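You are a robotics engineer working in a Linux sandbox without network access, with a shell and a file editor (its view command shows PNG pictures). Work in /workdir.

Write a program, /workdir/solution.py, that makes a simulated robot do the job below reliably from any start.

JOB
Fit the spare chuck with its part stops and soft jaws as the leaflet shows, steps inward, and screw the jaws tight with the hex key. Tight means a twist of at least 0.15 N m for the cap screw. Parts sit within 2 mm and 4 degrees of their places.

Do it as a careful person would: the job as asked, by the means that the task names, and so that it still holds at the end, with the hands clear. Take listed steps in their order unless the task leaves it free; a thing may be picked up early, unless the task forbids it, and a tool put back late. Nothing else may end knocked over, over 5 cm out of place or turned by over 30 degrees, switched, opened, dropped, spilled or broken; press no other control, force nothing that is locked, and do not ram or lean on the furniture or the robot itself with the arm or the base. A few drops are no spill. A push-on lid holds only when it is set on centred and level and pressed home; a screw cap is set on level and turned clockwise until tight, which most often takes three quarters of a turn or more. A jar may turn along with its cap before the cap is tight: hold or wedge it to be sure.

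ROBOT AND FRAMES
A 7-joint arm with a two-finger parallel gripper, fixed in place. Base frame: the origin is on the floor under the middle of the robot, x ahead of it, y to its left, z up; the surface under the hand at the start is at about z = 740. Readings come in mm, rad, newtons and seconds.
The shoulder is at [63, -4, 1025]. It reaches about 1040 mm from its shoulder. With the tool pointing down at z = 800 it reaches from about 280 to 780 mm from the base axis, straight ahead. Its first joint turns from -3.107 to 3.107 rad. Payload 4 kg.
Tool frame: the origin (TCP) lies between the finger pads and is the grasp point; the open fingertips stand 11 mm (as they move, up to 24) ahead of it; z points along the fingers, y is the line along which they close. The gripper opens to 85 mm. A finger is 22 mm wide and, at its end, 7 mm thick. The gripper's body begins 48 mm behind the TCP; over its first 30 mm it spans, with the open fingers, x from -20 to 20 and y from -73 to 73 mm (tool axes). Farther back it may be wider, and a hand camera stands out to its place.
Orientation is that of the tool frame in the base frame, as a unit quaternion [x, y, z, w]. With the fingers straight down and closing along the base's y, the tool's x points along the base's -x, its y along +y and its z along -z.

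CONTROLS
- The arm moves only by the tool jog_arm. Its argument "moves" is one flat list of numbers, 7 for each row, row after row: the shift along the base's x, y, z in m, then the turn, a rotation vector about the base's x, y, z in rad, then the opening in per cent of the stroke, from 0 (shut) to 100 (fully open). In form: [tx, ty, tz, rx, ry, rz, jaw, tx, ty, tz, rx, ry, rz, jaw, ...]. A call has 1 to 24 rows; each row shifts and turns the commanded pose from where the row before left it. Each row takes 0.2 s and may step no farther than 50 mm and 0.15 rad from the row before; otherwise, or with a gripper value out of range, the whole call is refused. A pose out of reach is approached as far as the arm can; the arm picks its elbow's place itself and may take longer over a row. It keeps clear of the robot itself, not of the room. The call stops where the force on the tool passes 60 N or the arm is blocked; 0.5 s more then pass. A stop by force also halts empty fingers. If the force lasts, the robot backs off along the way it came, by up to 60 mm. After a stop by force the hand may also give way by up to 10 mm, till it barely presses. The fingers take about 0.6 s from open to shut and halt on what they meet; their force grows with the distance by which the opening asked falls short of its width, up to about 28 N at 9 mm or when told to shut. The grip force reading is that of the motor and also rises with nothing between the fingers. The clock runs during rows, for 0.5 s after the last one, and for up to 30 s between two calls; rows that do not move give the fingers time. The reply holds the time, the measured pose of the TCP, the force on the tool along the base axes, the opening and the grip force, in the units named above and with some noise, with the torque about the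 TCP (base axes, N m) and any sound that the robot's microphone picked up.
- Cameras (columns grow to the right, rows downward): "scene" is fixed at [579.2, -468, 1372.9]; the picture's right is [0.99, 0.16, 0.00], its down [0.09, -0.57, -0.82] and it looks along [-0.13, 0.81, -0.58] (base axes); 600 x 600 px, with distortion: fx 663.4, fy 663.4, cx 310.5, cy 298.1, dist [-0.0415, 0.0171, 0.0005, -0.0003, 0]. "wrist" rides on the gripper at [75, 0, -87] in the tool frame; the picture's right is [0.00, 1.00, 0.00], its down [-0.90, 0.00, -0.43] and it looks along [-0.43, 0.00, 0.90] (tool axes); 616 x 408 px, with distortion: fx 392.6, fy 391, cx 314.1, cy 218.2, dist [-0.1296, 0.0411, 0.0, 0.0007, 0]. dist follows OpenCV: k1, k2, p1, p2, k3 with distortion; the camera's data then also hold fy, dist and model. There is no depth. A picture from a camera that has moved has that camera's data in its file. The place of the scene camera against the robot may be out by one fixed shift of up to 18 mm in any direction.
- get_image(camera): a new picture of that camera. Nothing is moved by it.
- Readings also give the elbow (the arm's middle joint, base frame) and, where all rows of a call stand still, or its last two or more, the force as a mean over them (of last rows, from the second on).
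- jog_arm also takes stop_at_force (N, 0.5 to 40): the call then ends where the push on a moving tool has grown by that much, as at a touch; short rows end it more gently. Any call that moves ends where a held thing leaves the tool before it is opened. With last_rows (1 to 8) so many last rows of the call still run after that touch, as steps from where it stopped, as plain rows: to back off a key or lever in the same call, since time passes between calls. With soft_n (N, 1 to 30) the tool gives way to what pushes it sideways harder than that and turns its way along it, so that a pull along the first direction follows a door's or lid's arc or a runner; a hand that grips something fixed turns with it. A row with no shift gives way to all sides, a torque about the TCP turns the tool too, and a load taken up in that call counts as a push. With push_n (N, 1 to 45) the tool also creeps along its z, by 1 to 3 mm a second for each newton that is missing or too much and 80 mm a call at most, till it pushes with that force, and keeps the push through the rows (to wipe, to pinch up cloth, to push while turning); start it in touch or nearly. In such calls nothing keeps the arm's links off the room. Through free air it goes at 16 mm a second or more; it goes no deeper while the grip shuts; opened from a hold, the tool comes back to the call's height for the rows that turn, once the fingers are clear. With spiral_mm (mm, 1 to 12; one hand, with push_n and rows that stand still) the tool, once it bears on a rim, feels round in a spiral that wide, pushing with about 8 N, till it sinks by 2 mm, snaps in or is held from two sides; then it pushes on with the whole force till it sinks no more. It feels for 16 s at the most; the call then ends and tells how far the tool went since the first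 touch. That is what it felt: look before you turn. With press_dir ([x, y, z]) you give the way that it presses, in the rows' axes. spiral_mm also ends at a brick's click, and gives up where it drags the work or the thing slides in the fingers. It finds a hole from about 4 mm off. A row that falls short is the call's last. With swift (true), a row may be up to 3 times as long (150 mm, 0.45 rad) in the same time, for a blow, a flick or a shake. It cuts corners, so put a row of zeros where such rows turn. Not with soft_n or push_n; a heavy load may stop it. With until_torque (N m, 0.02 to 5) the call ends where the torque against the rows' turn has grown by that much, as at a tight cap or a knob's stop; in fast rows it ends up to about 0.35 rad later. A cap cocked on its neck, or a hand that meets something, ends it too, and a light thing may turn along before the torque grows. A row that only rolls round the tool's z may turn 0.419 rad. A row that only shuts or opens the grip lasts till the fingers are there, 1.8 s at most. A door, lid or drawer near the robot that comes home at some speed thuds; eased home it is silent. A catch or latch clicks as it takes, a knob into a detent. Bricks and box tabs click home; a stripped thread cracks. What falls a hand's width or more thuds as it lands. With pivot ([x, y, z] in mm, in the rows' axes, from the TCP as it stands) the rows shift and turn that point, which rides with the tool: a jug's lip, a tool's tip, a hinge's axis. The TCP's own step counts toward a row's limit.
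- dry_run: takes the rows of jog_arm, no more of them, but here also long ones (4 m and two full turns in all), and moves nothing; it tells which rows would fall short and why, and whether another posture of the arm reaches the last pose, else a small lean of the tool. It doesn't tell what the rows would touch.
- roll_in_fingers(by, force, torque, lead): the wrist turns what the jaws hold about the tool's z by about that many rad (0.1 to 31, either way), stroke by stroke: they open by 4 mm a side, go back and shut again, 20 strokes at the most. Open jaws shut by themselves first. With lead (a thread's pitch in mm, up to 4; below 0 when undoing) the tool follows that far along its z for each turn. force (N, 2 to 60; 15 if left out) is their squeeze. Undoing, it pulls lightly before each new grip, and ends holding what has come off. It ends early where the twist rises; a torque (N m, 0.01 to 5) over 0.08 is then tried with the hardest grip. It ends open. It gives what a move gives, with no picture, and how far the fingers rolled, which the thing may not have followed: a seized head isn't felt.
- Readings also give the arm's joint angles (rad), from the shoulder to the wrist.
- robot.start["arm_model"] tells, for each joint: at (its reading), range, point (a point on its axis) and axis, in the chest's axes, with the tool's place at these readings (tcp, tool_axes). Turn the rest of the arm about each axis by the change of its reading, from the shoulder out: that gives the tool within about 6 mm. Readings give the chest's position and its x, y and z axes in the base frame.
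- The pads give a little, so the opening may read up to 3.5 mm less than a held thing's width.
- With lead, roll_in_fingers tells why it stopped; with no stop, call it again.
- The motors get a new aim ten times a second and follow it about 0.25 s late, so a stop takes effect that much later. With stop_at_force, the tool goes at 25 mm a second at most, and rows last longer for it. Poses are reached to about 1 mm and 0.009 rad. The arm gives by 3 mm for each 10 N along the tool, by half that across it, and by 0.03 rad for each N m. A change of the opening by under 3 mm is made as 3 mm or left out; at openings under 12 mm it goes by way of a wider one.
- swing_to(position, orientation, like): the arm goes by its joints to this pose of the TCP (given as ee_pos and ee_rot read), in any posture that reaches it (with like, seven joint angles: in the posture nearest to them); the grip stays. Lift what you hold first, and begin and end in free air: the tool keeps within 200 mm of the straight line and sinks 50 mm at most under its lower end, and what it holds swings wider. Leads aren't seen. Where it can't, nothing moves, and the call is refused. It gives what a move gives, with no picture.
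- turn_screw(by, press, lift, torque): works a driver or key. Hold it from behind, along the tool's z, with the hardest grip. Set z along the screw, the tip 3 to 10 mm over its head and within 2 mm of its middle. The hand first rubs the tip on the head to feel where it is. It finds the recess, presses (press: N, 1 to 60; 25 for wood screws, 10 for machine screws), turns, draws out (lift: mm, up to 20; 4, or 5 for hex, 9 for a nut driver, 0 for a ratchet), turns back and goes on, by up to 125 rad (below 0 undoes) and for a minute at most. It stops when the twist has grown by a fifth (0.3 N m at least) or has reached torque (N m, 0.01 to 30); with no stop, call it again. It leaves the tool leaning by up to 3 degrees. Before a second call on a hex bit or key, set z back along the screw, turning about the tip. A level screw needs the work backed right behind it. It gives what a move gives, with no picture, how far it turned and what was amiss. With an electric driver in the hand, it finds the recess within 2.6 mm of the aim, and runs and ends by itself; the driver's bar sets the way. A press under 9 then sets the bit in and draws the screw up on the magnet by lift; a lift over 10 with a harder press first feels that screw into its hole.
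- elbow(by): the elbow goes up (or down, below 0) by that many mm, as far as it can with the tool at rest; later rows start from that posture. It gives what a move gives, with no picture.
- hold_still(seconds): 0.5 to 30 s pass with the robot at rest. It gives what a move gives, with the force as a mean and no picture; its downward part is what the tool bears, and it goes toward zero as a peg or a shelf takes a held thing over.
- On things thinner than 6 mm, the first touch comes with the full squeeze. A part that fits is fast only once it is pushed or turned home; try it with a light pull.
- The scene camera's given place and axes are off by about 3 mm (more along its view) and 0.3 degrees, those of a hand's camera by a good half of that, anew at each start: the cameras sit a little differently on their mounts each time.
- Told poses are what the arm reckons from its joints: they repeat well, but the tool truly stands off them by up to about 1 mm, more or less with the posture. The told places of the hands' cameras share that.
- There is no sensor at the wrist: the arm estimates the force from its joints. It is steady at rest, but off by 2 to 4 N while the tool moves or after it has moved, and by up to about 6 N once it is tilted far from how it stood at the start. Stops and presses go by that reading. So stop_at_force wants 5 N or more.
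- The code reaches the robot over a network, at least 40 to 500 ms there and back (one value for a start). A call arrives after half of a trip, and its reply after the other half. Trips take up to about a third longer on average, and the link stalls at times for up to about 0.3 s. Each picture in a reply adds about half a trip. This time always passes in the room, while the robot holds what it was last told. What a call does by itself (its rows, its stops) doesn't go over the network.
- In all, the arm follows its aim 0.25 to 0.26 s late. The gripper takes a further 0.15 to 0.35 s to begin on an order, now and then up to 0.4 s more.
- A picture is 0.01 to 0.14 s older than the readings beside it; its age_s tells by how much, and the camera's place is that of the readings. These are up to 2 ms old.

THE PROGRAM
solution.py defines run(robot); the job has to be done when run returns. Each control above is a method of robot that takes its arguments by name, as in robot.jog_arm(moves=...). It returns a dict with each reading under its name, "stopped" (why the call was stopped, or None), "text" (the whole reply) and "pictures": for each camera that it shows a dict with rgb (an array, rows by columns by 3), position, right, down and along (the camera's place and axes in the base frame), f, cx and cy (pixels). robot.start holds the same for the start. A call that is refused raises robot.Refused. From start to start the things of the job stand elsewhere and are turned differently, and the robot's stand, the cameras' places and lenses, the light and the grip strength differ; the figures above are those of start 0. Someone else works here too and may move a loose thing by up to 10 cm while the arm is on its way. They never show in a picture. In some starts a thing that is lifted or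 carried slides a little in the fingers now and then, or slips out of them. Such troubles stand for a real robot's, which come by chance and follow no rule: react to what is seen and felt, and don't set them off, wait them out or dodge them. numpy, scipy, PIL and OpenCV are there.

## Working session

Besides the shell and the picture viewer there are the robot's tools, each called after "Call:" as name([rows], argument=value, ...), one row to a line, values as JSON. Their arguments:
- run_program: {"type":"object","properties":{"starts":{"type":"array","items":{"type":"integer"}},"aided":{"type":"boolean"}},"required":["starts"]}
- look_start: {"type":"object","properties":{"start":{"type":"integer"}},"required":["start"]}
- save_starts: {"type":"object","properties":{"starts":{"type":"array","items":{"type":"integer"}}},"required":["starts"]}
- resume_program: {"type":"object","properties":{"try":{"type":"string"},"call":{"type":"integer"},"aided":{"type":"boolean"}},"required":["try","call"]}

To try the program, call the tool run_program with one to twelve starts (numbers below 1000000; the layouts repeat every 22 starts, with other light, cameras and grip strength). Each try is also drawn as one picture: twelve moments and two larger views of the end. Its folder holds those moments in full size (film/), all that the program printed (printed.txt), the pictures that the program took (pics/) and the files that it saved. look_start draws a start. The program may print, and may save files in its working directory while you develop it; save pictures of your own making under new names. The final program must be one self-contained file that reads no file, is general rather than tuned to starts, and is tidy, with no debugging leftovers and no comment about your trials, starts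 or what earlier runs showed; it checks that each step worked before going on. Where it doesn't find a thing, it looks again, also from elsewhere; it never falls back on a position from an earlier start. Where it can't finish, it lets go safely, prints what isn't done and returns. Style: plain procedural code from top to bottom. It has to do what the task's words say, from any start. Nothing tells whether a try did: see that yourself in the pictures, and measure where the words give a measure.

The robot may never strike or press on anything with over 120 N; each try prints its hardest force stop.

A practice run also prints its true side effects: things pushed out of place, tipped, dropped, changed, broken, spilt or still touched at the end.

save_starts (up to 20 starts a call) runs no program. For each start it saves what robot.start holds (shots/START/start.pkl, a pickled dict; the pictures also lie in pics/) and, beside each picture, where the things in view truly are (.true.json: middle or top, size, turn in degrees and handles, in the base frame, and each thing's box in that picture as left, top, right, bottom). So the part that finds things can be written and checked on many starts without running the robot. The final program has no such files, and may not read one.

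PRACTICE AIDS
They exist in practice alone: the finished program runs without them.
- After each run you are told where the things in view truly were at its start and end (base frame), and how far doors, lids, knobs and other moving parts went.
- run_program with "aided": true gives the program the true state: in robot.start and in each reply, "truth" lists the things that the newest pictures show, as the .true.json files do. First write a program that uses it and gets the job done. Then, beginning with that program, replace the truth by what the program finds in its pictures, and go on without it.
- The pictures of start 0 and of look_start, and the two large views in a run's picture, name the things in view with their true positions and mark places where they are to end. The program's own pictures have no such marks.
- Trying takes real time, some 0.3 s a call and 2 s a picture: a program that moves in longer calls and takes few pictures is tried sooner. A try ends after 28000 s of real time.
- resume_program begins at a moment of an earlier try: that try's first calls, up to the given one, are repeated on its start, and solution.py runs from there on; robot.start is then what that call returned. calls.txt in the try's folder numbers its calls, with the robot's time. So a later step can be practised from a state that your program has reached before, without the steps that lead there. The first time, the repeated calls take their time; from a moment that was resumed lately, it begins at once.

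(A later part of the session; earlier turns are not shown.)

```bash
cd /workdir; cat dev/p2_vision.py
```

```text
# ---------------------------------------------------------------- pictures

MOUNT = frame([75, 0, -87], np.array([[0, -0.9023, -0.4311], [1, 0, 0], [0, -0.4311, 0.9023]]))
# The colour layer in which a kind's edges are sought, and the map that is high inside them.
LOOKS = {'stop': ('grey', 'black'), 'screw': ('grey', 'black'), 'jaw': ('tan', 'bright'), 'key': ('unred', 'red'),
         'key block': ('tan', 'blue'), 'stop block': ('tan', 'blue'), 'screw block': ('tan', 'blue')}


def project(pic, points, pose=None):
    pose = pic['pose'] if pose is None else pose
    q = (points - pose[:3, 3]) @ pose[:3, :3]
    depth = np.maximum(q[..., 2], 1.0)
    x, y = np.clip(q[..., 0] / depth, -3, 3), np.clip(q[..., 1] / depth, -3, 3)
    k1, k2, p1, p2, k3 = pic['dist']
    r2 = np.minimum(x * x + y * y, 1.5)
    bend = 1 + r2 * (k1 + r2 * (k2 + r2 * k3))
    bent = [x * bend + 2 * p1 * x * y + p2 * (r2 + 2 * x * x), y * bend + p1 * (r2 + 2 * y * y) + 2 * p2 * x * y]
    return np.stack(bent, -1) * pic['focus'] + pic['centre']


def sample(layer, uv):
    uv = uv.astype(np.float32)
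    if uv.size == 0:
        return np.zeros(uv.shape[:-1])
    grid = uv.reshape(len(uv), -1, 2)
    return cv2.remap(layer, grid, None, cv2.INTER_LINEAR).reshape(uv.shape[:-1])


def blur(layer, sigma):
    return cv2.GaussianBlur(layer, (0, 0), sigma)


def paint_hull(layer, uv, value):
    cv2.fillConvexPoly(layer, cv2.convexHull(np.round(uv * 16).astype(np.int32)), value, shift=4)


def develop(shot, trim=np.eye(4), opening=None):
    """A camera's picture with its pose and lens, and colour maps measured against the bare table."""
    u, _, vt = np.linalg.svd(np.c_[shot['right'], shot['down'], shot['along']])
    told = frame(shot['position'], u @ vt)
    pic = {'told': told, 'pose': told @ trim, 'focus': np.array([shot['f'], shot.get('fy', shot['f'])]),
           'centre': np.array([shot['cx'], shot['cy']]), 'dist': shot.get('dist', [0] * 5)}
    rgb = np.asarray(shot['rgb'], np.float32)
    pic['open'] = np.zeros(rgb.shape[:2], np.float32)
    pic['open'][3:-3, 3:-3] = 1
    if opening is not None:
        for part in finger_parts(opening):
            paint_hull(pic['open'], project(pic, corners(part), MOUNT @ trim), 0)
        pic['open'] = cv2.erode(pic['open'], np.ones((7, 7)))
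    soft = blur(rgb, 0.7)
    logs, light = np.log(soft + 6), np.log(soft.mean(2) + 6)
    warm, rosy = logs[..., 0] - logs[..., 2], logs[..., 0] - logs[..., 1]
    wood = (warm > 0.3) & (warm < 0.9) & (rosy > 0.08) & (rosy < 0.45) & (light > 4)
    usual = [np.median(a[wood]) for a in (light, warm, rosy)] if wood.sum() > 2000 else [4.95, 0.5, 0.22]
    shade, warm, rosy = light - usual[0], warm - usual[1], rosy - usual[2]
    level = np.exp(usual[0])
    cold, dark = ramp(-warm, 0.15, 0.33), ramp(-shade, 0.65, 1.05)
    pic['blue'], pic['red'] = ramp(-warm, 0.8, 1.05), ramp(rosy, 0.25, 0.5)
    plain = (1 - pic['blue']) * (1 - pic['red'])
    pic['wood'] = (1 - cold) * (1 - dark) * plain
    pic['black'] = np.maximum(cold, dark) * plain * ramp(-shade, -0.1, 0.3)
    pic['bright'] = cold * plain * ramp(shade, -0.7, -0.35)
    pic['grey'] = rgb.mean(2) / level
    pic['tan'] = (soft[..., 0] * np.exp(-usual[1]) - soft[..., 2]) / level * 1.5
    pic['unred'] = (soft[..., 1] - soft[..., 0] * np.exp(-usual[2])) / level
    pic['shade'], pic['warm'] = shade, warm
    return {name: a.astype(np.float32) if np.shape(a) == rgb.shape[:2] else a for name, a in pic.items()}


def trace(layer, uv, normals, reach, either=0.0):
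    """The steepest rise of the layer along each normal within reach pixels: its offset and its height."""
    steps = np.arange(-reach - 1, reach + 1.01, 0.5)
    line = uv[:, None] + steps[:, None] * normals[:, None]
    side = (normals @ [[0, 1], [-1, 0]])[:, None]
    profile = sum(sample(layer, line + k * side) for k in (-1, 0, 1)) / 3
    rise = profile[:, 2:] - profile[:, :-2]
    rise = np.maximum(rise, -either * rise)
    k = (rise * (1 - 0.4 * (steps[1:-1] / reach) ** 2))[:, 1:-1].argmax(1) + 1
    before, peak, after = (rise[np.arange(len(k)), k + i] for i in (-1, 0, 1))
    between = np.clip(0.25 * (before - after) / np.minimum(before - 2 * peak + after, -1e-6), -0.5, 0.5)
    return steps[k + 1] + between, peak


def in_sight(pic, points, solid):
    """Which points lie in the picture, with neither a finger nor one of these solids before them."""
    if len(points) == 0:
        return np.zeros(0, bool)
    ways = unit(pic['pose'][:3, 3] - points)[:, None] * np.r_[4:40:4, 40:110:9][:, None] + points[:, None]
    blocked = distance(solid, ways.reshape(-1, 3)).reshape(len(points), -1).min(1) < 0.8
    return (sample(pic['open'], project(pic, points)) > 0.99) & ~blocked


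def outline(pic, thing):
    """Points on a thing's outline (of a jaw: on its upper faces), their outward normals in the picture,
    and points a little inside them."""
    kind, T = thing['kind'], thing['T']
    hulls = []
    for part in SHAPES[kind]:
        points = apply(T, corners(part))
        if kind == 'jaw':
            points = points[np.argsort(points[:, 2])[4:]]
        uv = project(pic, points)
        order = cv2.convexHull(uv.astype(np.float32), clockwise=False, returnPoints=False).ravel()
        sides = np.roll(uv[order], -1, 0) - uv[order]
        hulls.append((points[order], uv[order], np.linalg.norm(sides, axis=1), unit(sides) @ [[0, -1], [1, 0]]))
    found = []
    for i, (points, uv, lengths, normals) in enumerate(hulls):
        ends = np.cumsum(lengths)
        along = np.arange(1.0, ends[-1], max(2.5, ends[-1] / 70))
        k = np.searchsorted(ends, along)
        back = ((ends[k] - along) / lengths[k])[:, None]
        spots = points[k] * back + np.roll(points, -1, 0)[k] * (1 - back)
        keep = np.full(len(spots), kind != 'key' or i == 1)
        for _, other, _, outward in hulls[:i] + hulls[i + 1:]:
            if kind != 'key':
                keep &= ((project(pic, spots)[:, None] - other) * outward).sum(2).max(1) > 1.0
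        inner = spots + 2.5 * unit(points.mean(0) - spots)
        found.append(np.c_[spots, normals[k], inner][keep])
    found = np.vstack(found)
    return found[:, :3], found[:, 3:5], found[:, 5:]


def edges(pic, thing, solid, reach):
    """A thing's visible outline points and what the picture shows at them."""
    points, normals, inner = outline(pic, thing)
    seen = in_sight(pic, points, solid)
    points, normals, inner = points[seen], normals[seen], inner[seen]
    layer, filling = LOOKS[thing['kind']]
    uv = project(pic, points)
    offset, rise = trace(pic[layer], uv, normals, reach, either=0.8 if layer == 'grey' else 0.0)
    return {'pic': pic, 'points': points, 'normals': normals, 'uv': uv + offset[:, None] * normals,
            'offset': offset, 'rise': rise, 'filled': sample(pic[filling], project(pic, inner)),
            'share': seen.mean() if len(seen) else 0.0}


def edge_misses(mark, points, pose=None):
    good = mark['rise'] > 0.035
    return ((project(mark['pic'], points[good], pose) - mark['uv'][good]) * mark['normals'][good]).sum(1)


def fit(thing, pics, solid, spread, reaches, axes=np.eye(3)):
    """The thing moved onto its edges in the pictures. spread: how far it may shift and turn along the axes."""
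    for reach in reaches:
        marks = [edges(pic, thing, solid, reach) for pic in pics]
        pivot = middle(thing)

        def motion(x):
            return frame(pivot + axes @ x[:3], rot(axes @ x[3:])) @ frame(-pivot)

        def misses(x):
            return np.concatenate([edge_misses(mark, apply(motion(x), mark['points'])) for mark in marks])

        thing = dict(thing, T=motion(adjust(misses, np.array(spread) + 1e-6, reach / 5)) @ thing['T'])
    return thing


def agreement(thing, pics, solid):
    """How well the pictures show the thing there (0 to 1), and how many whole views of it they add up to."""
    marks = [edges(pic, thing, solid, 3) for pic in pics]
    offset, rise, filled = (np.concatenate([m[name] for m in marks]) for name in ('offset', 'rise', 'filled'))
    if len(offset) == 0:
        return 0.0, 0.0
    hits = ramp(rise, 0.02, 0.06) * ramp(-np.abs(offset), -2.0, -0.8)
    return float(hits.mean() * ramp(filled.mean(), 0.2, 0.75)), sum(mark['share'] for mark in marks)


# ---------------------------------------------------------------- the chuck and the hand camera

def plan_grid(pic, area, z):
    """Where the cells of a level map at height z lie in the picture. area: x0, y0, cell size, columns, rows."""
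    x0, y0, cell, columns, rows = area
    x, y = np.meshgrid(x0 + cell * np.arange(columns), y0 + cell * np.arange(rows))
    return project(pic, np.dstack([x, y, np.full(x.shape, z)]))


def peaks(score, least, radius, most):
    """The best local maxima of a map, as rows and columns."""
    top = (score >= cv2.dilate(score, np.ones((2 * radius + 1,) * 2))) & (score > least)
    return sorted(zip(*np.nonzero(top)), key=lambda cell: -score[cell])[:most]


def chuck_guesses(pic, z):
    """Places that look like a bright face with three dark bars, as (score, pose), the best first."""
    area = x0, y0, cell, _, _ = (-600.0, -1000.0, 2.5, 680, 800)
    uv = plan_grid(pic, area, z)
    seen = sample(pic['open'], uv) > 0.99
    if not seen.any():
        return []
    view = sample(pic['shade'], uv)
    view[~seen] = view[seen].mean()
    x, y = np.meshgrid(*[np.arange(-31, 32) * cell] * 2)
    ring = ((np.hypot(x, y) < 74) & (np.hypot(x, y) > 20)).astype(np.float32)
    ring /= ring.sum()
    contrast = np.sqrt(np.maximum(cv2.filter2D(view ** 2, -1, ring) - cv2.filter2D(view, -1, ring) ** 2, 0) + 0.01)
    turns, scores = np.radians(np.arange(0, 120, 6)), []
    for turn in turns:
        face = np.ones(x.shape)
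        for a in turn + np.arange(3) * 2 * np.pi / 3:
            u, w = x * np.cos(a) + y * np.sin(a), np.abs(y * np.cos(a) - x * np.sin(a))
            face[((u > 26) & (w < 14.5)) | (np.hypot(u + 35, w) < 5)] = 0
            face[((u > 27) & (u < 44) & (w < 4)) | ((u > 66) & (w < 14))] = 0.6
        face -= (face * ring).sum()
        scores.append(cv2.filter2D(view, -1, face * ring / np.sqrt((face ** 2 * ring).sum())) / contrast * seen)
    best, which = np.max(scores, 0), np.argmax(scores, 0)
    return [(best[j, i], frame([x0 + i * cell, y0 + j * cell, z], rot_z(turns[which[j, i]])))
            for j, i in peaks(best, 0.35, 30, 4)]


def straight(a, b, outward, count, sign):
    """Edge model rows: point, direction along, direction outward, and whether outside is brighter."""
    share = (np.arange(count)[:, None] + 0.5) / count
    rest = np.r_[unit(np.subtract(b, a, dtype=float)), outward, sign]
    return np.c_[np.array(a) * (1 - share) + np.array(b) * share, np.tile(rest, (count, 1))]


def rectangle(x0, x1, y, z, counts, sign):
    return np.vstack([straight([x0 + 1.5, s * y, z], [x1 - 1.5, s * y, z], [0, s, 0], counts[0], sign) for s in (1, -1)]
                     + [straight([x, 1.5 - y, z], [x, y - 1.5, z], [s, 0, 0], counts[1], sign)
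                        for x, s in ((x0, -1), (x1, 1))])


def arc(x, radius, z, turns, sign):
    out = np.c_[np.cos(turns), np.sin(turns), 0 * turns]
    return np.c_[out * radius + [x, 0, z], np.cross(UP, out), out, np.full(len(turns), sign)]


def chuck_edges():
    master = rectangle(26, 79, 15, 5.06, (16, 8), 1)
    third = np.vstack([arc(0, 80.1, -1.2, np.radians(np.linspace(20, 100, 24)), -1),
                       arc(-35.06, 5.26, -0.5, np.arange(12) * np.pi / 6, 1), master[master[:, 0] < 66],
                       rectangle(27.4, 43.75, 3.73, 8.5, (7, 3), -1), rectangle(66.4, 73.85, 13.8, 8.5, (3, 12), -1)])
    return np.vstack([np.c_[third[:, :9] @ np.kron(np.eye(3), T[:3, :3].T), third[:, 9]] for T in THIRDS])


def open_finger_edges():
    x, tip, y, outer = 9.6, 9.6, 41.9, 50.2
    return np.vstack([row for s in (1, -1) for row in (
        straight([-8, s * y, tip], [8, s * y, tip], [0, 0, 1], 10, 1),
        straight([-x, s * y, tip - 3], [-x, s * y, tip - 25], [-1, 0, 0], 12, 1),
        straight([x, s * (y + 1.5), tip], [x, s * (outer - 1.5), tip], [0, 0, 1], 5, 1),
        straight([x, s * outer, tip - 2], [x, s * outer, tip - 9], [0, s, 0], 5, 1))])


def model_marks(pic, model, T, reach, pose=None):
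    """What the picture shows at the rows of an edge model that stands at T."""
    points = apply(T, model[:, :3])
    uv = project(pic, points, pose)
    along, outward = (project(pic, points + 0.2 * model[:, k:k + 3] @ T[:3, :3].T, pose) - uv for k in (3, 6))
    normals = unit(along) @ [[0, 1], [-1, 0]]
    normals *= np.sign((normals * outward).sum(1) * model[:, 9])[:, None]
    offset, rise = trace(pic['grey'], uv, normals, reach)
    return {'pic': pic, 'points': model[:, :3], 'normals': normals, 'uv': uv + offset[:, None] * normals,
            'offset': offset, 'rise': rise}


def chuck_marks(pic, chuck, solid, reach):
    """The chuck's edges whose side walls are hidden from the camera, and the rims of its holes."""
    model = chuck_edges()
    away = ((apply(inverse(chuck), pic['pose'][:3, 3]) - model[:, :3]) * model[:, 6:9]).sum(1) < 0
    usable = (away | (model[:, 2] == -0.5)) & in_sight(pic, apply(chuck, model[:, :3]), solid)
    return model_marks(pic, model[usable], chuck, reach)


def calibrate(chuck, trim, pics, reaches):
    """The chuck's pose and the hand camera's offset on its mount that best suit these pictures,
    which were taken with the fingers wide open."""
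    for reach in reaches:
        for pic in pics:
            pic['pose'] = pic['told'] @ trim
        faces = [chuck_marks(pic, chuck, solids([]), reach) for pic in pics]
        fingers = [model_marks(pic, open_finger_edges(), np.eye(4), max(reach, 4), MOUNT @ trim) for pic in pics]
        start = np.r_[0, 0, 0, 0, trim[:3, 3], rot_vector(trim[:3, :3])]

        def poses(x):
            return chuck @ frame(x[:3], rot_z(x[3])), frame(x[4:7], rot(x[7:]))

        def misses(x):
            T, offset = poses(x)
            return np.concatenate([edge_misses(m, apply(T, m['points']), m['pic']['told'] @ offset) for m in faces]
                                  + [edge_misses(m, m['points'], MOUNT @ offset) for m in fingers])

        chuck, trim = poses(adjust(misses, [20, 20, 10, 0.1] + [1.5] * 3 + [0.002] * 3, max(reach / 4, 0.6), start))
    for pic in pics:
        pic['pose'] = pic['told'] @ trim
    return chuck, trim


def chuck_agreement(pic, chuck):
    mark = chuck_marks(pic, chuck, solids([]), 3)
    return ((mark['rise'] > 0.05) & (np.abs(mark['offset']) < 1.2)).sum() / max(len(mark['rise']), 100)


def square_to_plate(chuck, pics):
    """The chuck's pose turned by thirds so that its y runs through the lugs of its black plate."""
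    spots = [(x, y, -49) for x in (-76, 76) for y in (-76, 76)] + [(x, y, -52) for x in (-8, 8) for y in (-102, 102)]

    def blackness(T):
        return sum(sample(pic['black'] * pic['open'], project(pic, apply(T, spots))).sum() for pic in pics)

    return max((chuck @ third for third in THIRDS), key=blackness)
```

```bash
cd /workdir; cat dev/p3_find.py; cat tmp/lib.py tmp/t7.py tmp/t5.py tmp/show.py
```

```text
# ---------------------------------------------------------------- finding the things on the table

LYING = {'stop': rot_y(np.pi / 2), 'screw': rot_y(np.radians(94.5)), 'key': rot_y(np.radians(93.5)) @ rot_z(np.pi / 2)}
ON_SIDE = rot([np.pi / 2, 0, 0])
# How each kind may rest: its turn, and the heights above the table of what it may rest on.
RESTS = {
    'key block': [(np.eye(3), [0])], 'stop block': [(np.eye(3), [0])], 'screw block': [(np.eye(3), [0])],
    'key': [(np.eye(3), [6])],
    'jaw': [(np.eye(3), [0, 12])],
    'stop': [(np.eye(3), [0, 9, 12]), (LYING['stop'], [0, 12])],
    'screw': [(np.eye(3), [0, 6, 12]), (LYING['screw'], [0, 12])],
}
COUNTS = {'key block': 1, 'stop block': 1, 'screw block': 1, 'key': 1, 'jaw': 3, 'stop': 3, 'screw': 3}


def resting(kind, turn, spot):
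    """A thing turned so, with its middle over the spot and its lowest point at the spot's height."""
    points = all_corners(kind) @ turn.T
    centre = (points.min(0) + points.max(0)) / 2
    return {'kind': kind, 'T': frame(spot - [centre[0], centre[1], points[:, 2].min()], turn)}


def area_round(points, margin, cell):
    low, high = np.min(points, 0)[:2] - margin, np.max(points, 0)[:2] + margin
    return (low[0], low[1], cell) + tuple(int(n) + 1 for n in (high - low) / cell)


def edge_field(layers, floor):
    """Edge directions as doubled angles (complex), with a length near 1 on any clear edge."""
    slopes = [cv2.Scharr(a, -1, 1, 0) / 32 + 1j * cv2.Scharr(a, -1, 0, 1) / 32 for a in layers]
    return sum(g * g for g in slopes) / (sum(np.abs(g) ** 2 for g in slopes) + floor ** 2)


def plan_maps(pics, area, z, filling, known):
    """Edges and filling of the level plane at height z as the pictures show them on average."""
    field, filled, count = 0, 0, 0
    for pic in pics:
        clear = pic['open'].copy()
        for thing in known:
            for part in SHAPES[thing['kind']]:
                points = apply(thing['T'], corners(part))
                if points[:, 2].max() > z + 2 and thing['kind'] != 'leaflet':
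                    paint_hull(clear, project(pic, np.maximum(points, [-np.inf, -np.inf, z])), 0)
        uv = plan_grid(pic, area, z)
        seen = (sample(clear, uv) > 0.99).astype(np.float32)
        field = field + seen * edge_field([sample(pic['shade'], uv), 1.3 * sample(pic['warm'], uv)], 0.05)
        filled, count = filled + seen * sample(pic[filling], uv), count + seen
    return field / np.maximum(count, 1.3), filled / np.maximum(count, 1.3)


def stencil(thing, cell, size):
    """A thing seen from straight above, on a small map centred on the origin."""
    mask = np.zeros((4 * size, 4 * size), np.float32)
    for part in SHAPES[thing['kind']]:
        paint_hull(mask, apply(thing['T'], corners(part))[:, :2] * 4 / cell + 2 * size - 0.5, 1)
    return cv2.resize(mask, (size, size), interpolation=cv2.INTER_AREA)


def guesses(kind, turn, floor, pics, area, known):
    """Poses at which the pictures show something with the top view of this kind, resting so."""
    x0, y0, cell = area[:3]
    points = apply(resting(kind, turn, floor * UP)['T'], all_corners(kind))
    lying = kind in LYING and abs(turn[2, 2]) < 0.5
    field, filled = plan_maps(pics, area, points[:, 2].mean() if lying else points[:, 2].max(), LOOKS[kind][1], known)
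    size = 2 * int(np.hypot(*points[:, :2].T).max() / cell) + 7
    yaws = np.arange(36 if lying else 1 if kind in ('stop', 'screw') else 18) * np.pi / 18
    scores = []
    for yaw in yaws:
        mask = stencil(resting(kind, rot_z(yaw) @ turn, floor * UP), cell, size)
        rim = edge_field([blur(mask, 0.7)], 0.3)
        edged = cv2.filter2D(field.real, -1, rim.real) + cv2.filter2D(field.imag, -1, rim.imag)
        scores.append(np.maximum(edged, 0) / np.abs(rim).sum() * cv2.filter2D(filled, -1, mask / mask.sum()))
    best, which = np.max(scores, 0), np.argmax(scores, 0)
    return [resting(kind, rot_z(yaws[which[j, i]] + flip) @ turn, np.array([x0 + i * cell, y0 + j * cell, floor]))
            for j, i in peaks(best, 0.13, int(8 / cell), 2 * COUNTS[kind] + 2)
            for flip in ([0, np.pi] if kind == 'jaw' else [0])]


def clash(thing, solid):
    """How deep a thing's middle parts reach into the solids."""
    points = np.vstack([skin(part, 8) for part in SHAPES[thing['kind']][-1:]])
    return -distance(solid, apply(thing['T'], points)).min()


def on_table(job, points, margin=0.0):
    return all(cv2.pointPolygonTest(job['table'], (float(p[0]), float(p[1])), True) > margin
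               for p in np.reshape(points, (-1, 3)))


def find(job, pics, kinds, area, known, rests=RESTS):
    """The things of these kinds that the pictures show in the area, besides the known ones."""
    solid = solids(known)
    seen = []
    for kind in kinds:
        for turn, floors in rests[kind]:
            for floor in floors:
                for thing in guesses(kind, turn, job['top'] + floor, pics, area, known):
                    if not on_table(job, middle(thing)) or clash(thing, solid) > 6:
                        continue
                    tilt = 0.08 if kind == 'key' else 0
                    thing = fit(thing, pics, solid, [4, 4, 0, tilt, tilt, 0.15], (6, 4, 3))
                    score, views = agreement(thing, pics, solid)
                    seen.append(dict(thing, score=score * min(1.0, 0.4 + 0.4 * views)))
    found = []
    for thing in sorted(seen, key=lambda t: -t['score']):
        count = sum(other['kind'] == thing['kind'] for other in known + found)
        if thing['score'] > 0.45 and count < COUNTS[thing['kind']] and clash(thing, solids(known + found)) < 2.5:
            found.append(thing)
    job['seen'] = job.get('seen', []) + seen
    return found


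def table_outline(pics, chuck, top):
    """The outline of the wooden top that the chuck stands on, as far as the pictures show it."""
    area = x0, y0, cell, _, _ = area_round([chuck[:3, 3]], 800, 5.0)
    grids = [(pic, plan_grid(pic, area, top)) for pic in pics]
    wood = sum(sample(pic['wood'] * pic['open'], uv) for pic, uv in grids)
    wood /= np.maximum(sum(sample(pic['open'], uv) for pic, uv in grids), 0.9)
    solid = cv2.morphologyEx((wood > 0.6).astype(np.uint8), cv2.MORPH_OPEN, np.ones((5, 5)))
    _, labels = cv2.connectedComponents(solid)
    middle_cell = int(800 / cell)
    near = labels[middle_cell - 40:middle_cell + 40, middle_cell - 40:middle_cell + 40]
    cells = np.argwhere(np.isin(labels, near[near > 0]))[:, ::-1]
    return cv2.convexHull((cells * cell + [x0, y0]).astype(np.float32))


def find_leaflet(pics, chuck, top):
    """The leaflet's board, leaning back from its lower edge behind the chuck, if that edge is in view."""
    area = x0, y0, cell, _, _ = area_round([chuck[:3, 3]], 600, 4.0)
    grids = [(pic, plan_grid(pic, area, top)) for pic in pics]
    wood = np.max([sample(pic['wood'] * pic['open'], uv) for pic, uv in grids], 0)
    board = np.max([sample(pic['open'], uv) for pic, uv in grids], 0) * (1 - 2 * wood)
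    x, y = np.meshgrid(*[np.arange(-65, 66) * cell] * 2)
    columns, rows = np.meshgrid(np.arange(area[3]), np.arange(area[4]))
    depth = (x0 + columns * cell - chuck[0, 3]) * chuck[0, 0] + (y0 + rows * cell - chuck[1, 3]) * chuck[1, 0]
    best, pose = 0.2, None
    for yaw in bearing(chuck[:3, 0]) + np.radians(np.arange(-30, 31, 2)):
        u, w = x * np.cos(yaw) + y * np.sin(yaw), np.abs(y * np.cos(yaw) - x * np.sin(yaw))
        band = ((np.abs(u) < 20) & (w < 240)) * np.where((u > 0) & (w < 210), 1.0, -1.0)
        score = np.minimum(*[cv2.filter2D(board, -1, band * side / side.sum()) for side in (band > 0, band < 0)])
        score = (score + cv2.filter2D(board, -1, band / np.abs(band).sum())) / 2 * (depth > 80) * (depth < 380)
        j, i = np.unravel_index(score.argmax(), score.shape)
        if score[j, i] > best:
            best, pose = score[j, i], frame([x0 + i * cell, y0 + j * cell, top], rot_z(yaw) @ rot_y(0.52))
    return [] if pose is None else [{'kind': 'leaflet', 'T': pose, 'score': best}]


def chuck_things(chuck):
    return [{'kind': 'chuck', 'T': chuck}] + [{'kind': 'master jaw', 'T': chuck @ third} for third in THIRDS]


def find_all(job, pics, known, points, margin):
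    """All loose things within the margin of these points: the large ones first, as they hide the small ones."""
    found = []
    for kinds, cell in ((['key block', 'stop block', 'screw block'], 3.0), (['key', 'jaw'], 2.0), (['stop', 'screw'], 1.5)):
        found += find(job, pics, kinds, area_round(points, margin, cell), known + found)
    return found
import pickle, glob, time, sys, os
for _f in sorted(glob.glob('/workdir/dev/p[0-3]_*.py')): exec(compile(open(_f).read(),_f,'exec'))
np.set_printoptions(suppress=True,linewidth=200,precision=2)
def loadpic(f,trim=np.eye(4),opening=None):
    r=pickle.load(open(f,'rb')); shot=r['pictures']['wrist']
    p=develop(shot,trim,opening if opening is not None else r['arm']['gripper_width']); p['rgb']=shot['rgb']; p['truth']=r.get('truth'); return p
exec(open('/workdir/tmp/lib.py').read())
cal=pickle.load(open('tmp/cal.pkl','rb'))
NAME={'part stop':'stop','cap screw':'screw','soft jaw':'jaw','hex key':'key'}
def draw(pic,things,col=(0,255,0)):
    im=cv2.resize(pic['rgb'][:,:,::-1],None,fx=2,fy=2,interpolation=cv2.INTER_CUBIC)
    for t in things:
        for part in SHAPES[t['kind']]:
            uv=project(pic,apply(t['T'],corners(part)))*2+0.5
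            cv2.polylines(im,[cv2.convexHull(np.round(uv*16).astype(np.int32))],True,col,1,cv2.LINE_AA,4)
    return im
for s in [int(a) for a in sys.argv[1:]] or cal:
    t0=time.time(); C,trim=cal[s]
    pics=[loadpic(f,trim) for f in sorted(glob.glob(f'data/{s}/s?.pkl'))+[f'data/{s}/c0.pkl']]
    truth={}
    for f in glob.glob(f'data/{s}/*.pkl'):
        for t in pickle.load(open(f,'rb'))['truth']: truth[t['name'],round(t['centre'][0]/8),round(t['centre'][1]/8)]=t
    job={'top':C[2,3]-61}; job['table']=table_outline(pics,C,job['top'])
    known=chuck_things(C)+find_leaflet(pics,C,job['top'])
    found=find_all(job,pics,known,job['table'][:,0],0)
    print('==',s,round(time.time()-t0,1),'s',len(job['seen']),'cands')
    L=[t for t in truth.values() if t['name']=='leaflet']
    if len(known)>4 and L: T=known[4]['T']; print('  leaflet',round(float(known[4]['score']),2),rot_z(-bearing(T[:3,0]))@(np.array(L[0]['centre'])-T[:3,3]),round(np.degrees(bearing(T[:3,0]))-90-L[0]['yaw'],1))
    else: print('  leaflet',len(known)>4,L[:1])
    used=set(); line=''
    for t in truth.values():
        k=NAME.get(t['name'],t['name'])
        if k not in COUNTS: continue
        c=[(np.linalg.norm(middle(f)-t['centre']),i) for i,f in enumerate(found) if f['kind']==k]
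        if c and min(c)[0]<8:
            i=min(c)[1]; f=found[i]
            if i in used: continue
            used.add(i); dy=(np.degrees(bearing(f['T'][:3,0]))-t['yaw']); dy=(dy+180)%360-180 if k=='jaw' else (dy+45)%90-45
            line+=f" {k}:{f['score']:.2f}/{min(c)[0]:.1f}"+(f"/{dy:.0f}" if k not in('stop','screw') else '')
        else:
            b=[(f['score'],f['kind']) for f in job['seen'] if np.linalg.norm(middle(f)-t['centre'])<10]
            print('  MISSED',k,t['centre'],t['tilt'],apply(inverse(C),t['centre']),max(b,default=None))
    print(' ',line)
    for i,f in enumerate(found):
        if i not in used: print('  EXTRA',f['kind'],middle(f),round(f['score'],2))
    gh=[f for f in job['seen'] if clash(f,solids(known+found))<2.5]
    print('  best ghosts',[(f['kind'],round(f['score'],2)) for f in sorted(gh,key=lambda f:-f['score'])[:3]])
    if len(sys.argv)==2:
        ims=[draw(p,known+found) for p in pics]; cv2.imwrite('tmp/a.png',cv2.resize(np.vstack([np.hstack(ims[i:i+2]) for i in range(0,6,2)]),None,fx=0.75,fy=0.75,interpolation=cv2.INTER_AREA))
exec(open('/workdir/tmp/lib.py').read())
out={}
for s in sorted(int(d.split('/')[1]) for d in glob.glob('data/*')):
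    t=time.time()
    pics=[loadpic(f) for f in sorted(glob.glob(f'data/{s}/[cs]?.pkl'))]
    g=chuck_guesses(pics[0],801.); t1=time.time()-t
    C,trim=calibrate(g[0][1],np.eye(4),pics[:1],(8,5,3)); a=chuck_agreement(pics[0],C)
    C=square_to_plate(C,pics[:1])
    C,trim=calibrate(C,trim,pics,(6,4,2,2))
    print(s,[round(float(x[0]),2) for x in g],round(a,2),C[:3,3],round(np.degrees(bearing(C[:3,0])),2),trim[:3,3],np.degrees(rot_vector(trim[:3,:3])),np.round([chuck_agreement(p,C) for p in pics],2),round(t1,1),round(time.time()-t,1))
    out[s]=(C,trim)
pickle.dump(out,open('tmp/cal.pkl','wb'))
import sys,cv2,numpy as np,pickle
def load(f):
    if f.endswith('.pkl'):
        r=pickle.load(open(f,'rb')); return list(r['pictures'].values())[0]['rgb'][:,:,::-1].copy()
    return cv2.imread(f)
out=sys.argv[1]; cols=int(sys.argv[2]); sc=float(sys.argv[3])
ims=[]
for f in sys.argv[4:]:
    crop=None
    if ':' in f: f,c=f.split(':'); crop=[int(v) for v in c.split(',')]
    im=load(f)
    if crop: im=im[crop[1]:crop[3],crop[0]:crop[2]]
    ims.append(cv2.resize(im,None,fx=sc,fy=sc,interpolation=cv2.INTER_CUBIC if sc>=1 else cv2.INTER_AREA))
h=max(i.shape[0] for i in ims); w=max(i.shape[1] for i in ims)
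ims=[cv2.copyMakeBorder(i,0,h-i.shape[0],0,w-i.shape[1],0) for i in ims]
while len(ims)%cols: ims.append(np.zeros_like(ims[0]))
cv2.imwrite(out,np.vstack([np.hstack(ims[i:i+cols]) for i in range(0,len(ims),cols)]))
```

```bash
cd /workdir; cat dev/base.py dev/kin0.py; cat solution.py | tail -150
```

```text
import numpy as np, cv2, time, pickle, os
from scipy.spatial.transform import Rotation as Rot
S={}
def pose():
    r=S['last']; return np.array(r['ee_pos'],float), Rot.from_quat(r['ee_rot']).as_matrix()
def call(name,**k):
    r=getattr(S['robot'],name)(**k)
    if 'ee_pos' in r: S['last']=r
    return r
def down(yaw):
    "tool z down, tool x along yaw"
    x=np.array([np.cos(yaw),np.sin(yaw),0]); z=np.array([0,0,-1.]); return np.c_[x,np.cross(z,x),z]
def rows_to(p0,R0,p,R,jaw,step=45,ang=0.14):
    d=np.array(p)-p0; rv=Rot.from_matrix(R@R0.T).as_rotvec()
    n=int(max(1,np.ceil(np.linalg.norm(d)/step),np.ceil(np.linalg.norm(rv)/ang)))
    return [list(d/n/1000)+list(rv/n)+[jaw] for _ in range(n)]
def move(p,R=None,jaw=None,step=45,ang=0.14,**k):
    p0,R0=pose()
    if R is None: R=R0
    if jaw is not None: S['jaw']=jaw
    rows=rows_to(p0,R0,p,R,S['jaw'],step,ang)
    for i in range(0,len(rows),24):
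        r=call('jog_arm',moves=[float(v) for row in rows[i:i+24] for v in row],**k)
        if r['stopped']: print('STOPPED',r['stopped']); break
    p1,R1=pose()
    print('move',np.round(p,1),'err',np.round(p1-p,2),np.round(Rot.from_matrix(R1@R.T).as_rotvec(),4),'F',r['force'],'w',r['gripper_width'],'q',r['joint angles'],'t',r['t'])
    return r
def swing(p,R,like=None):
    k=dict(position=[float(v) for v in p],orientation=[float(v) for v in Rot.from_matrix(R).as_quat()])
    if like is not None: k['like']=[float(v) for v in like]
    r=call('swing_to',**k)
    p1,R1=pose()
    print('swing',np.round(p,1),'err',np.round(p1-p,2),np.round(Rot.from_matrix(R1@R.T).as_rotvec(),4),'F',r['force'],'q',r['joint angles'],'t',r['t'],r['stopped'])
    return r
def snap(name,cam='wrist'):
    r=call('get_image',camera=cam)
    pickle.dump(r,open(name+'.pkl','wb'))
    return r
CAMP=np.array([75,0,-87.]); CAMA=np.array([-0.4311,0,0.9023])
def view(target,dist,yaw,tilt):
    "pose with the camera looking at target; tilt is the view's angle from straight down, toward -tool x"
    R=down(yaw)@Rot.from_rotvec([0,-(tilt-np.radians(25.54)),0]).as_matrix()
    c=np.array(target)-R@CAMA*dist
    return c-R@CAMP,R
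STD=('t','ee_pos','ee_rot','force','torque','gripper_width','grip_force','joint angles','elbow','chest position','chest axes',"joints allow a turn about the tool's z of",'mean force')
def rep(tag,r):
    print(tag,r['ee_pos'],r['ee_rot'],'F',r['force'],'T',r['torque'],'w',r['gripper_width'],r['grip_force'],'t',r['t'],'|',r['stopped'],'|',{k:v for k,v in r.items() if k not in STD+('text','truth','pictures','stopped')})
def grip(w):
    S['jaw']=w/85*100
    r=call('jog_arm',moves=[0,0,0,0,0,0,S['jaw']]); rep('grip',r); return r
def tr(name,near,rad=30):
    for cam in ('scene','wrist'):
        r=call('get_image',camera=cam)
        for t in r['truth']:
            if t['name']==name and np.hypot(*(np.array(t['centre'])-near)[:2])<rad: print('   TRUE',t); return t
def lean(yaw,t): return down(np.radians(yaw))@Rot.from_rotvec([0,np.radians(t),0]).as_matrix()
def rz(a): c,s=np.cos(a),np.sin(a); return np.array([[c,-s,0],[s,c,0],[0,0,1.]])
def ry(a): c,s=np.cos(a),np.sin(a); return np.array([[c,0,s],[0,1.,0],[-s,0,c]])
SH=np.array([60.,0,1025]); L1,L2,L3=420.9,314.4,309.5
def wrap(a): return (a+np.pi)%(2*np.pi)-np.pi
def postures(p,R,reach=728):
    w=p-R[:,2]*L3-SH; d=np.linalg.norm(w)
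    if not 262<d<reach: return []
    q4=np.arccos((d*d-L1*L1-L2*L2)/(2*L1*L2)); n=w/d
    up=np.array([0,0,1.])-n*n[2]; up/=np.linalg.norm(up); side=np.cross(up,n)
    ca=(L1*L1+d*d-L2*L2)/(2*L1*d); out=[]
    for sw in (0,0.3,-0.3,0.6,-0.6):
        u=n*ca+np.sqrt(1-ca*ca)*(up*np.cos(sw)+side*np.sin(sw))
        q1=np.arctan2(u[1],u[0]); q2=np.arccos(u[2])
        if abs(wrap(q1-np.arctan2(n[1],n[0])))>np.pi/2: q1=wrap(q1+np.pi); q2=-q2
        A=rz(q1)@ry(q2); f=A.T@(w-u*L1); q3=-np.arctan2(f[1],f[0])
        M=(A@rz(-q3)@ry(q4)).T@R@rz(np.pi)
        q6=np.arccos(np.clip(M[2,2],-1,1)); q5=-np.arctan2(M[1,2],M[0,2]); q7=-np.arctan2(M[2,1],-M[2,0])
        if abs(q5)>np.pi/2: q5,q6,q7=wrap(q5+np.pi),-q6,wrap(q7+np.pi)
        if abs(q6)<1.95 and abs(q7)<2.85: out.append((abs(sw)+3*max(0,0.35-abs(q6))+2*max(0,abs(q7)-2.5),np.array([q1,q2,q3,q4,q5,q6,q7])))
    return sorted(out,key=lambda t:t[0])
def go(p,R):
    c=postures(np.array(p,float),R)
    if not c: print('no posture',p); return False
    print('like',np.round(c[0][1],3))
    try: swing(p,R,c[0][1])
    except S['robot'].Refused as e: print('REFUSED',e); return False
    return True
import numpy as np, cv2, time, pickle, os
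from scipy.spatial.transform import Rotation as Rot
S={}
def pose():
    r=S['last']; return np.array(r['ee_pos'],float), Rot.from_quat(r['ee_rot']).as_matrix()
def call(name,**k):
    r=getattr(S['robot'],name)(**k)
    if 'ee_pos' in r: S['last']=r
    return r
def down(yaw):
    "tool z down, tool x along yaw"
    x=np.array([np.cos(yaw),np.sin(yaw),0]); z=np.array([0,0,-1.]); return np.c_[x,np.cross(z,x),z]
def rows_to(p0,R0,p,R,jaw,step=45,ang=0.14):
    d=np.array(p)-p0; rv=Rot.from_matrix(R@R0.T).as_rotvec()
    n=int(max(1,np.ceil(np.linalg.norm(d)/step),np.ceil(np.linalg.norm(rv)/ang)))
    return [list(d/n/1000)+list(rv/n)+[jaw] for _ in range(n)]
def move(p,R=None,jaw=None,step=45,ang=0.14,**k):
    p0,R0=pose()
    if R is None: R=R0
    if jaw is not None: S['jaw']=jaw
    rows=rows_to(p0,R0,p,R,S['jaw'],step,ang)
    for i in range(0,len(rows),24):
        r=call('jog_arm',moves=[float(v) for row in rows[i:i+24] for v in row],**k)
        if r['stopped']: print('STOPPED',r['stopped']); break
    p1,R1=pose()
    print('move',np.round(p,1),'err',np.round(p1-p,2),np.round(Rot.from_matrix(R1@R.T).as_rotvec(),4),'F',r['force'],'w',r['gripper_width'],'q',r['joint angles'],'t',r['t'])
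    return r
def swing(p,R,like=None):
    k=dict(position=[float(v) for v in p],orientation=[float(v) for v in Rot.from_matrix(R).as_quat()])
    if like is not None: k['like']=[float(v) for v in like]
    r=call('swing_to',**k)
    p1,R1=pose()
    print('swing',np.round(p,1),'err',np.round(p1-p,2),np.round(Rot.from_matrix(R1@R.T).as_rotvec(),4),'F',r['force'],'q',r['joint angles'],'t',r['t'],r['stopped'])
    return r
def snap(name,cam='wrist'):
    r=call('get_image',camera=cam)
    pickle.dump(r,open(name+'.pkl','wb'))
    return r
CAMP=np.array([75,0,-87.]); CAMA=np.array([-0.4311,0,0.9023])
def view(target,dist,yaw,tilt):
    "pose with the camera looking at target; tilt is the view's angle from straight down, toward -tool x"
    R=down(yaw)@Rot.from_rotvec([0,-(tilt-np.radians(25.54)),0]).as_matrix()
    c=np.array(target)-R@CAMA*dist
    return c-R@CAMP,R
STD=('t','ee_pos','ee_rot','force','torque','gripper_width','grip_force','joint angles','elbow','chest position','chest axes',"joints allow a turn about the tool's z of",'mean force')
def rep(tag,r):
    print(tag,r['ee_pos'],r['ee_rot'],'F',r['force'],'T',r['torque'],'w',r['gripper_width'],r['grip_force'],'t',r['t'],'|',r['stopped'],'|',{k:v for k,v in r.items() if k not in STD+('text','truth','pictures','stopped')})
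def grip(w):
    S['jaw']=w/85*100
    r=call('jog_arm',moves=[0,0,0,0,0,0,S['jaw']]); rep('grip',r); return r
def tr(name,near,rad=30):
    for cam in ('scene','wrist'):
        r=call('get_image',camera=cam)
        for t in r['truth']:
            if t['name']==name and np.hypot(*(np.array(t['centre'])-near)[:2])<rad: print('   TRUE',t); return t
def lean(yaw,t): return down(np.radians(yaw))@Rot.from_rotvec([0,np.radians(t),0]).as_matrix()
def rz(a): c,s=np.cos(a),np.sin(a); return np.array([[c,-s,0],[s,c,0],[0,0,1.]])
def ry(a): c,s=np.cos(a),np.sin(a); return np.array([[c,0,s],[0,1.,0],[-s,0,c]])
SH=np.array([60.,0,1025]); L1,L2,L3=420.9,314.4,309.5
def wrap(a): return (a+np.pi)%(2*np.pi)-np.pi
def postures(p,R,reach=728):
    w=p-R[:,2]*L3-SH; d=np.linalg.norm(w)
    if not 262<d<reach: return []
    q4=np.arccos((d*d-L1*L1-L2*L2)/(2*L1*L2)); n=w/d
    up=np.array([0,0,1.])-n*n[2]; up/=np.linalg.norm(up); side=np.cross(up,n)
    ca=(L1*L1+d*d-L2*L2)/(2*L1*d); out=[]
    for sw in (0,0.3,-0.3,0.6,-0.6):
        u=n*ca+np.sqrt(1-ca*ca)*(up*np.cos(sw)+side*np.sin(sw))
        q1=np.arctan2(u[1],u[0]); q2=np.arccos(u[2])
        if abs(wrap(q1-np.arctan2(n[1],n[0])))>np.pi/2: q1=wrap(q1+np.pi); q2=-q2
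        A=rz(q1)@ry(q2); f=A.T@(w-u*L1); q3=-np.arctan2(f[1],f[0])
        M=(A@rz(-q3)@ry(q4)).T@R@rz(np.pi)
        q6=np.arccos(np.clip(M[2,2],-1,1)); q5=-np.arctan2(M[1,2],M[0,2]); q7=-np.arctan2(M[2,1],-M[2,0])
        if abs(q5)>np.pi/2: q5,q6,q7=wrap(q5+np.pi),-q6,wrap(q7+np.pi)
        if abs(q6)<1.95 and abs(q7)<2.85: out.append((abs(sw)+3*max(0,0.35-abs(q6))+2*max(0,abs(q7)-2.5),np.array([q1,q2,q3,q4,q5,q6,q7])))
    return sorted(out,key=lambda t:t[0])
def go(p,R):
    c=postures(np.array(p,float),R)
    if not c: print('no posture',p); return False
    print('like',np.round(c[0][1],3))
    try: swing(p,R,c[0][1])
    except S['robot'].Refused as e: print('REFUSED',e); return False
    return True

import builtins
def print(*a): builtins.print(*a,file=open("log.txt","a"))
def fk(q):
    A=rz(q[0])@ry(q[1]); e=SH+A[:,2]*L1; A=A@rz(-q[2])@ry(q[3]); w=e+A[:,2]*L2
    A=A@rz(-q[4])@ry(q[5])@rz(np.pi-q[6]); return w+A[:,2]*L3,A
def tryq(q,like=True):
    p,R=fk(q)
    try: swing(p,R,q if like else None); return True
    except S['robot'].Refused as e: print('REFUSED',np.round(q,2),e); return False
def steps(p,R):
    b=postures(np.array(p,float),R)[0][1]; a=np.array(S['last']['joint angles'])
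    g=[fk(a+(b-a)*s)[1][2] for s in np.linspace(0,1,21)]
    n=int(sum(np.linalg.norm(g[i+1]-g[i]) for i in range(20))/0.4)+1
    for s in np.arange(1,n+1)/n:
        assert tryq(a+(b-a)*s) or s<1
def run(robot):
    S['robot']=robot; S['last']=robot.start; S['jaw']=35
    call('hold_still',seconds=0.5)
    C=np.array([572.8,289.7,801]); a=np.radians(45.0+240); h=C+52.3*np.array([np.cos(a),np.sin(a),0])
    grip(85); R=lean(57,30); K=np.array([782,269.5,833.]); p=K-R[:,2]*8
    go(p-R[:,2]*80,R); snap('k0'); move(p,R,step=20); grip(0); snap('k1'); move(p+[0,0,55],R,step=10); tr('hex key',K,100); snap('k2')
    H=np.array([686.3,49,766]); R=lean(20,30); p=H+[0,0,87]-R[:,2]*8
    go(p+[0,0,40],R); move(p+[0,0,4],R); tr('hex key',H,100); snap('k3')
    r=move(p-[0,0,28],R,step=3,stop_at_force=6); rep('ins',r); tr('hex key',H,100)
    grip(85); p1,R1=pose(); move(p1-R[:,2]*70,R); t=tr('hex key',H,100); snap('k4')
    c=np.array(t['centre']); ky=np.radians(t['yaw']); ex=np.array([np.cos(ky),np.sin(ky),0])
    tilt=np.arctan(((c-H)@ex)/(c[2]-755)); print('tilt',np.degrees(tilt))
    R=down(ky)@Rot.from_rotvec([0,-tilt,0]).as_matrix(); print(R[:,2])
    tip=np.array([H[0],H[1],755])+R[:,2]*(755-t['foot_top_z'][0]); p=tip-R[:,2]*82
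    grip(50); go(p-R[:,2]*90,R); snap('k5'); move(p,R,step=20); grip(0); snap('k6'); move(p-R[:,2]*40,R,step=10); tr('hex key',H,100)
    move([H[0],H[1],970],down(ky)); snap('k7'); tr('hex key',H,100)
    go([h[0],h[1],970],down(np.radians(30))); snap('k8')
    move([h[0],h[1],848+6+82],down(np.radians(30))); snap('k9'); tr('hex key',h)
    for i in range(10):
        r=call('turn_screw',by=125,press=10,lift=5,torque=0.6); rep('turn',r); print(r['joint angles']); tr('cap screw',h); tr('hex key',h); snap(f't{i}')
        p1,R1=pose(); tip=p1+R1[:,2]*82; yaw=np.arctan2(R1[1,0],R1[0,0])
        if r['stopped']: print(r['text']); break
        move(tip+[0,0,82],down(yaw))
    r=call('turn_screw',by=125,press=10,lift=5,torque=1.0); rep('turn',r); print(r['text']); tr('cap screw',h); tr('hex key',h)
    p1,R1=pose(); move(p1+[0,0,50],step=5); snap('u0'); tr('cap screw',h); tr('hex key',h); tr('soft jaw',h)
```

View /workdir/start0/pics/000_scene.png

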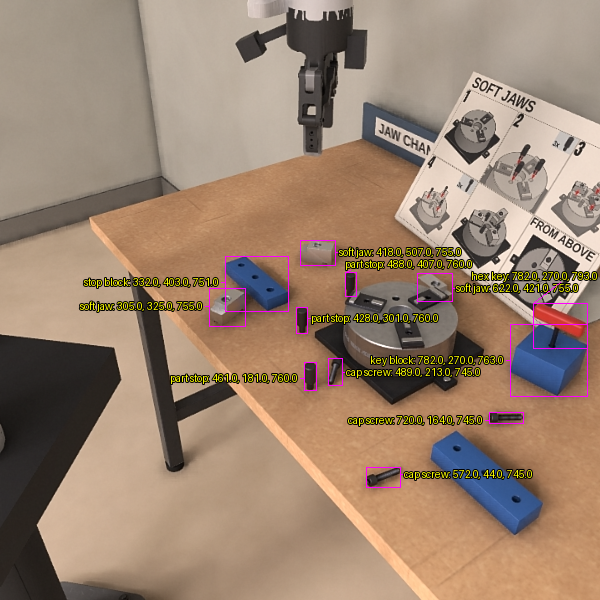

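```bash
cd /workdir; python tmp/t7.py 0
```

```text
== 0 15.0 s 106 cands
  leaflet 0.42 [ 95.42  -3.73 132.53] -0.0
  MISSED stop [461.0, 181.0, 760.0] 0 [-155.64    2.11  -41.47] (np.float64(0.4300527577572554), 'screw')
  MISSED jaw [305.0, 325.0, 755.0] 0 [-164.14  214.24  -46.47] None
  MISSED screw [572.0, 44.0, 745.0] 85 [-174.01 -173.26  -56.47] None
  MISSED stop block [332.0, 403.0, 751.0] 0 [-89.9  250.31 -50.47] (0.19228262101668478, 'stop block')
  MISSED screw block [686.0, 50.0, 753.0] 0 [ -89.15 -249.62  -48.47] (0.49430129920591326, 'stop block')
   stop:0.85/1.0 jaw:0.89/0.7/-1 stop:0.97/1.1 jaw:0.92/0.9/0 screw:0.54/3.7 screw:0.73/3.7 key:0.77/7.0/-2 key block:0.62/1.0/0
  EXTRA stop block [685.8   48.11 751.47] 0.49
  EXTRA screw [430.8  302.29 767.97] 0.51
  best ghosts [('stop', 0.97), ('jaw', 0.92), ('jaw', 0.89)]
```

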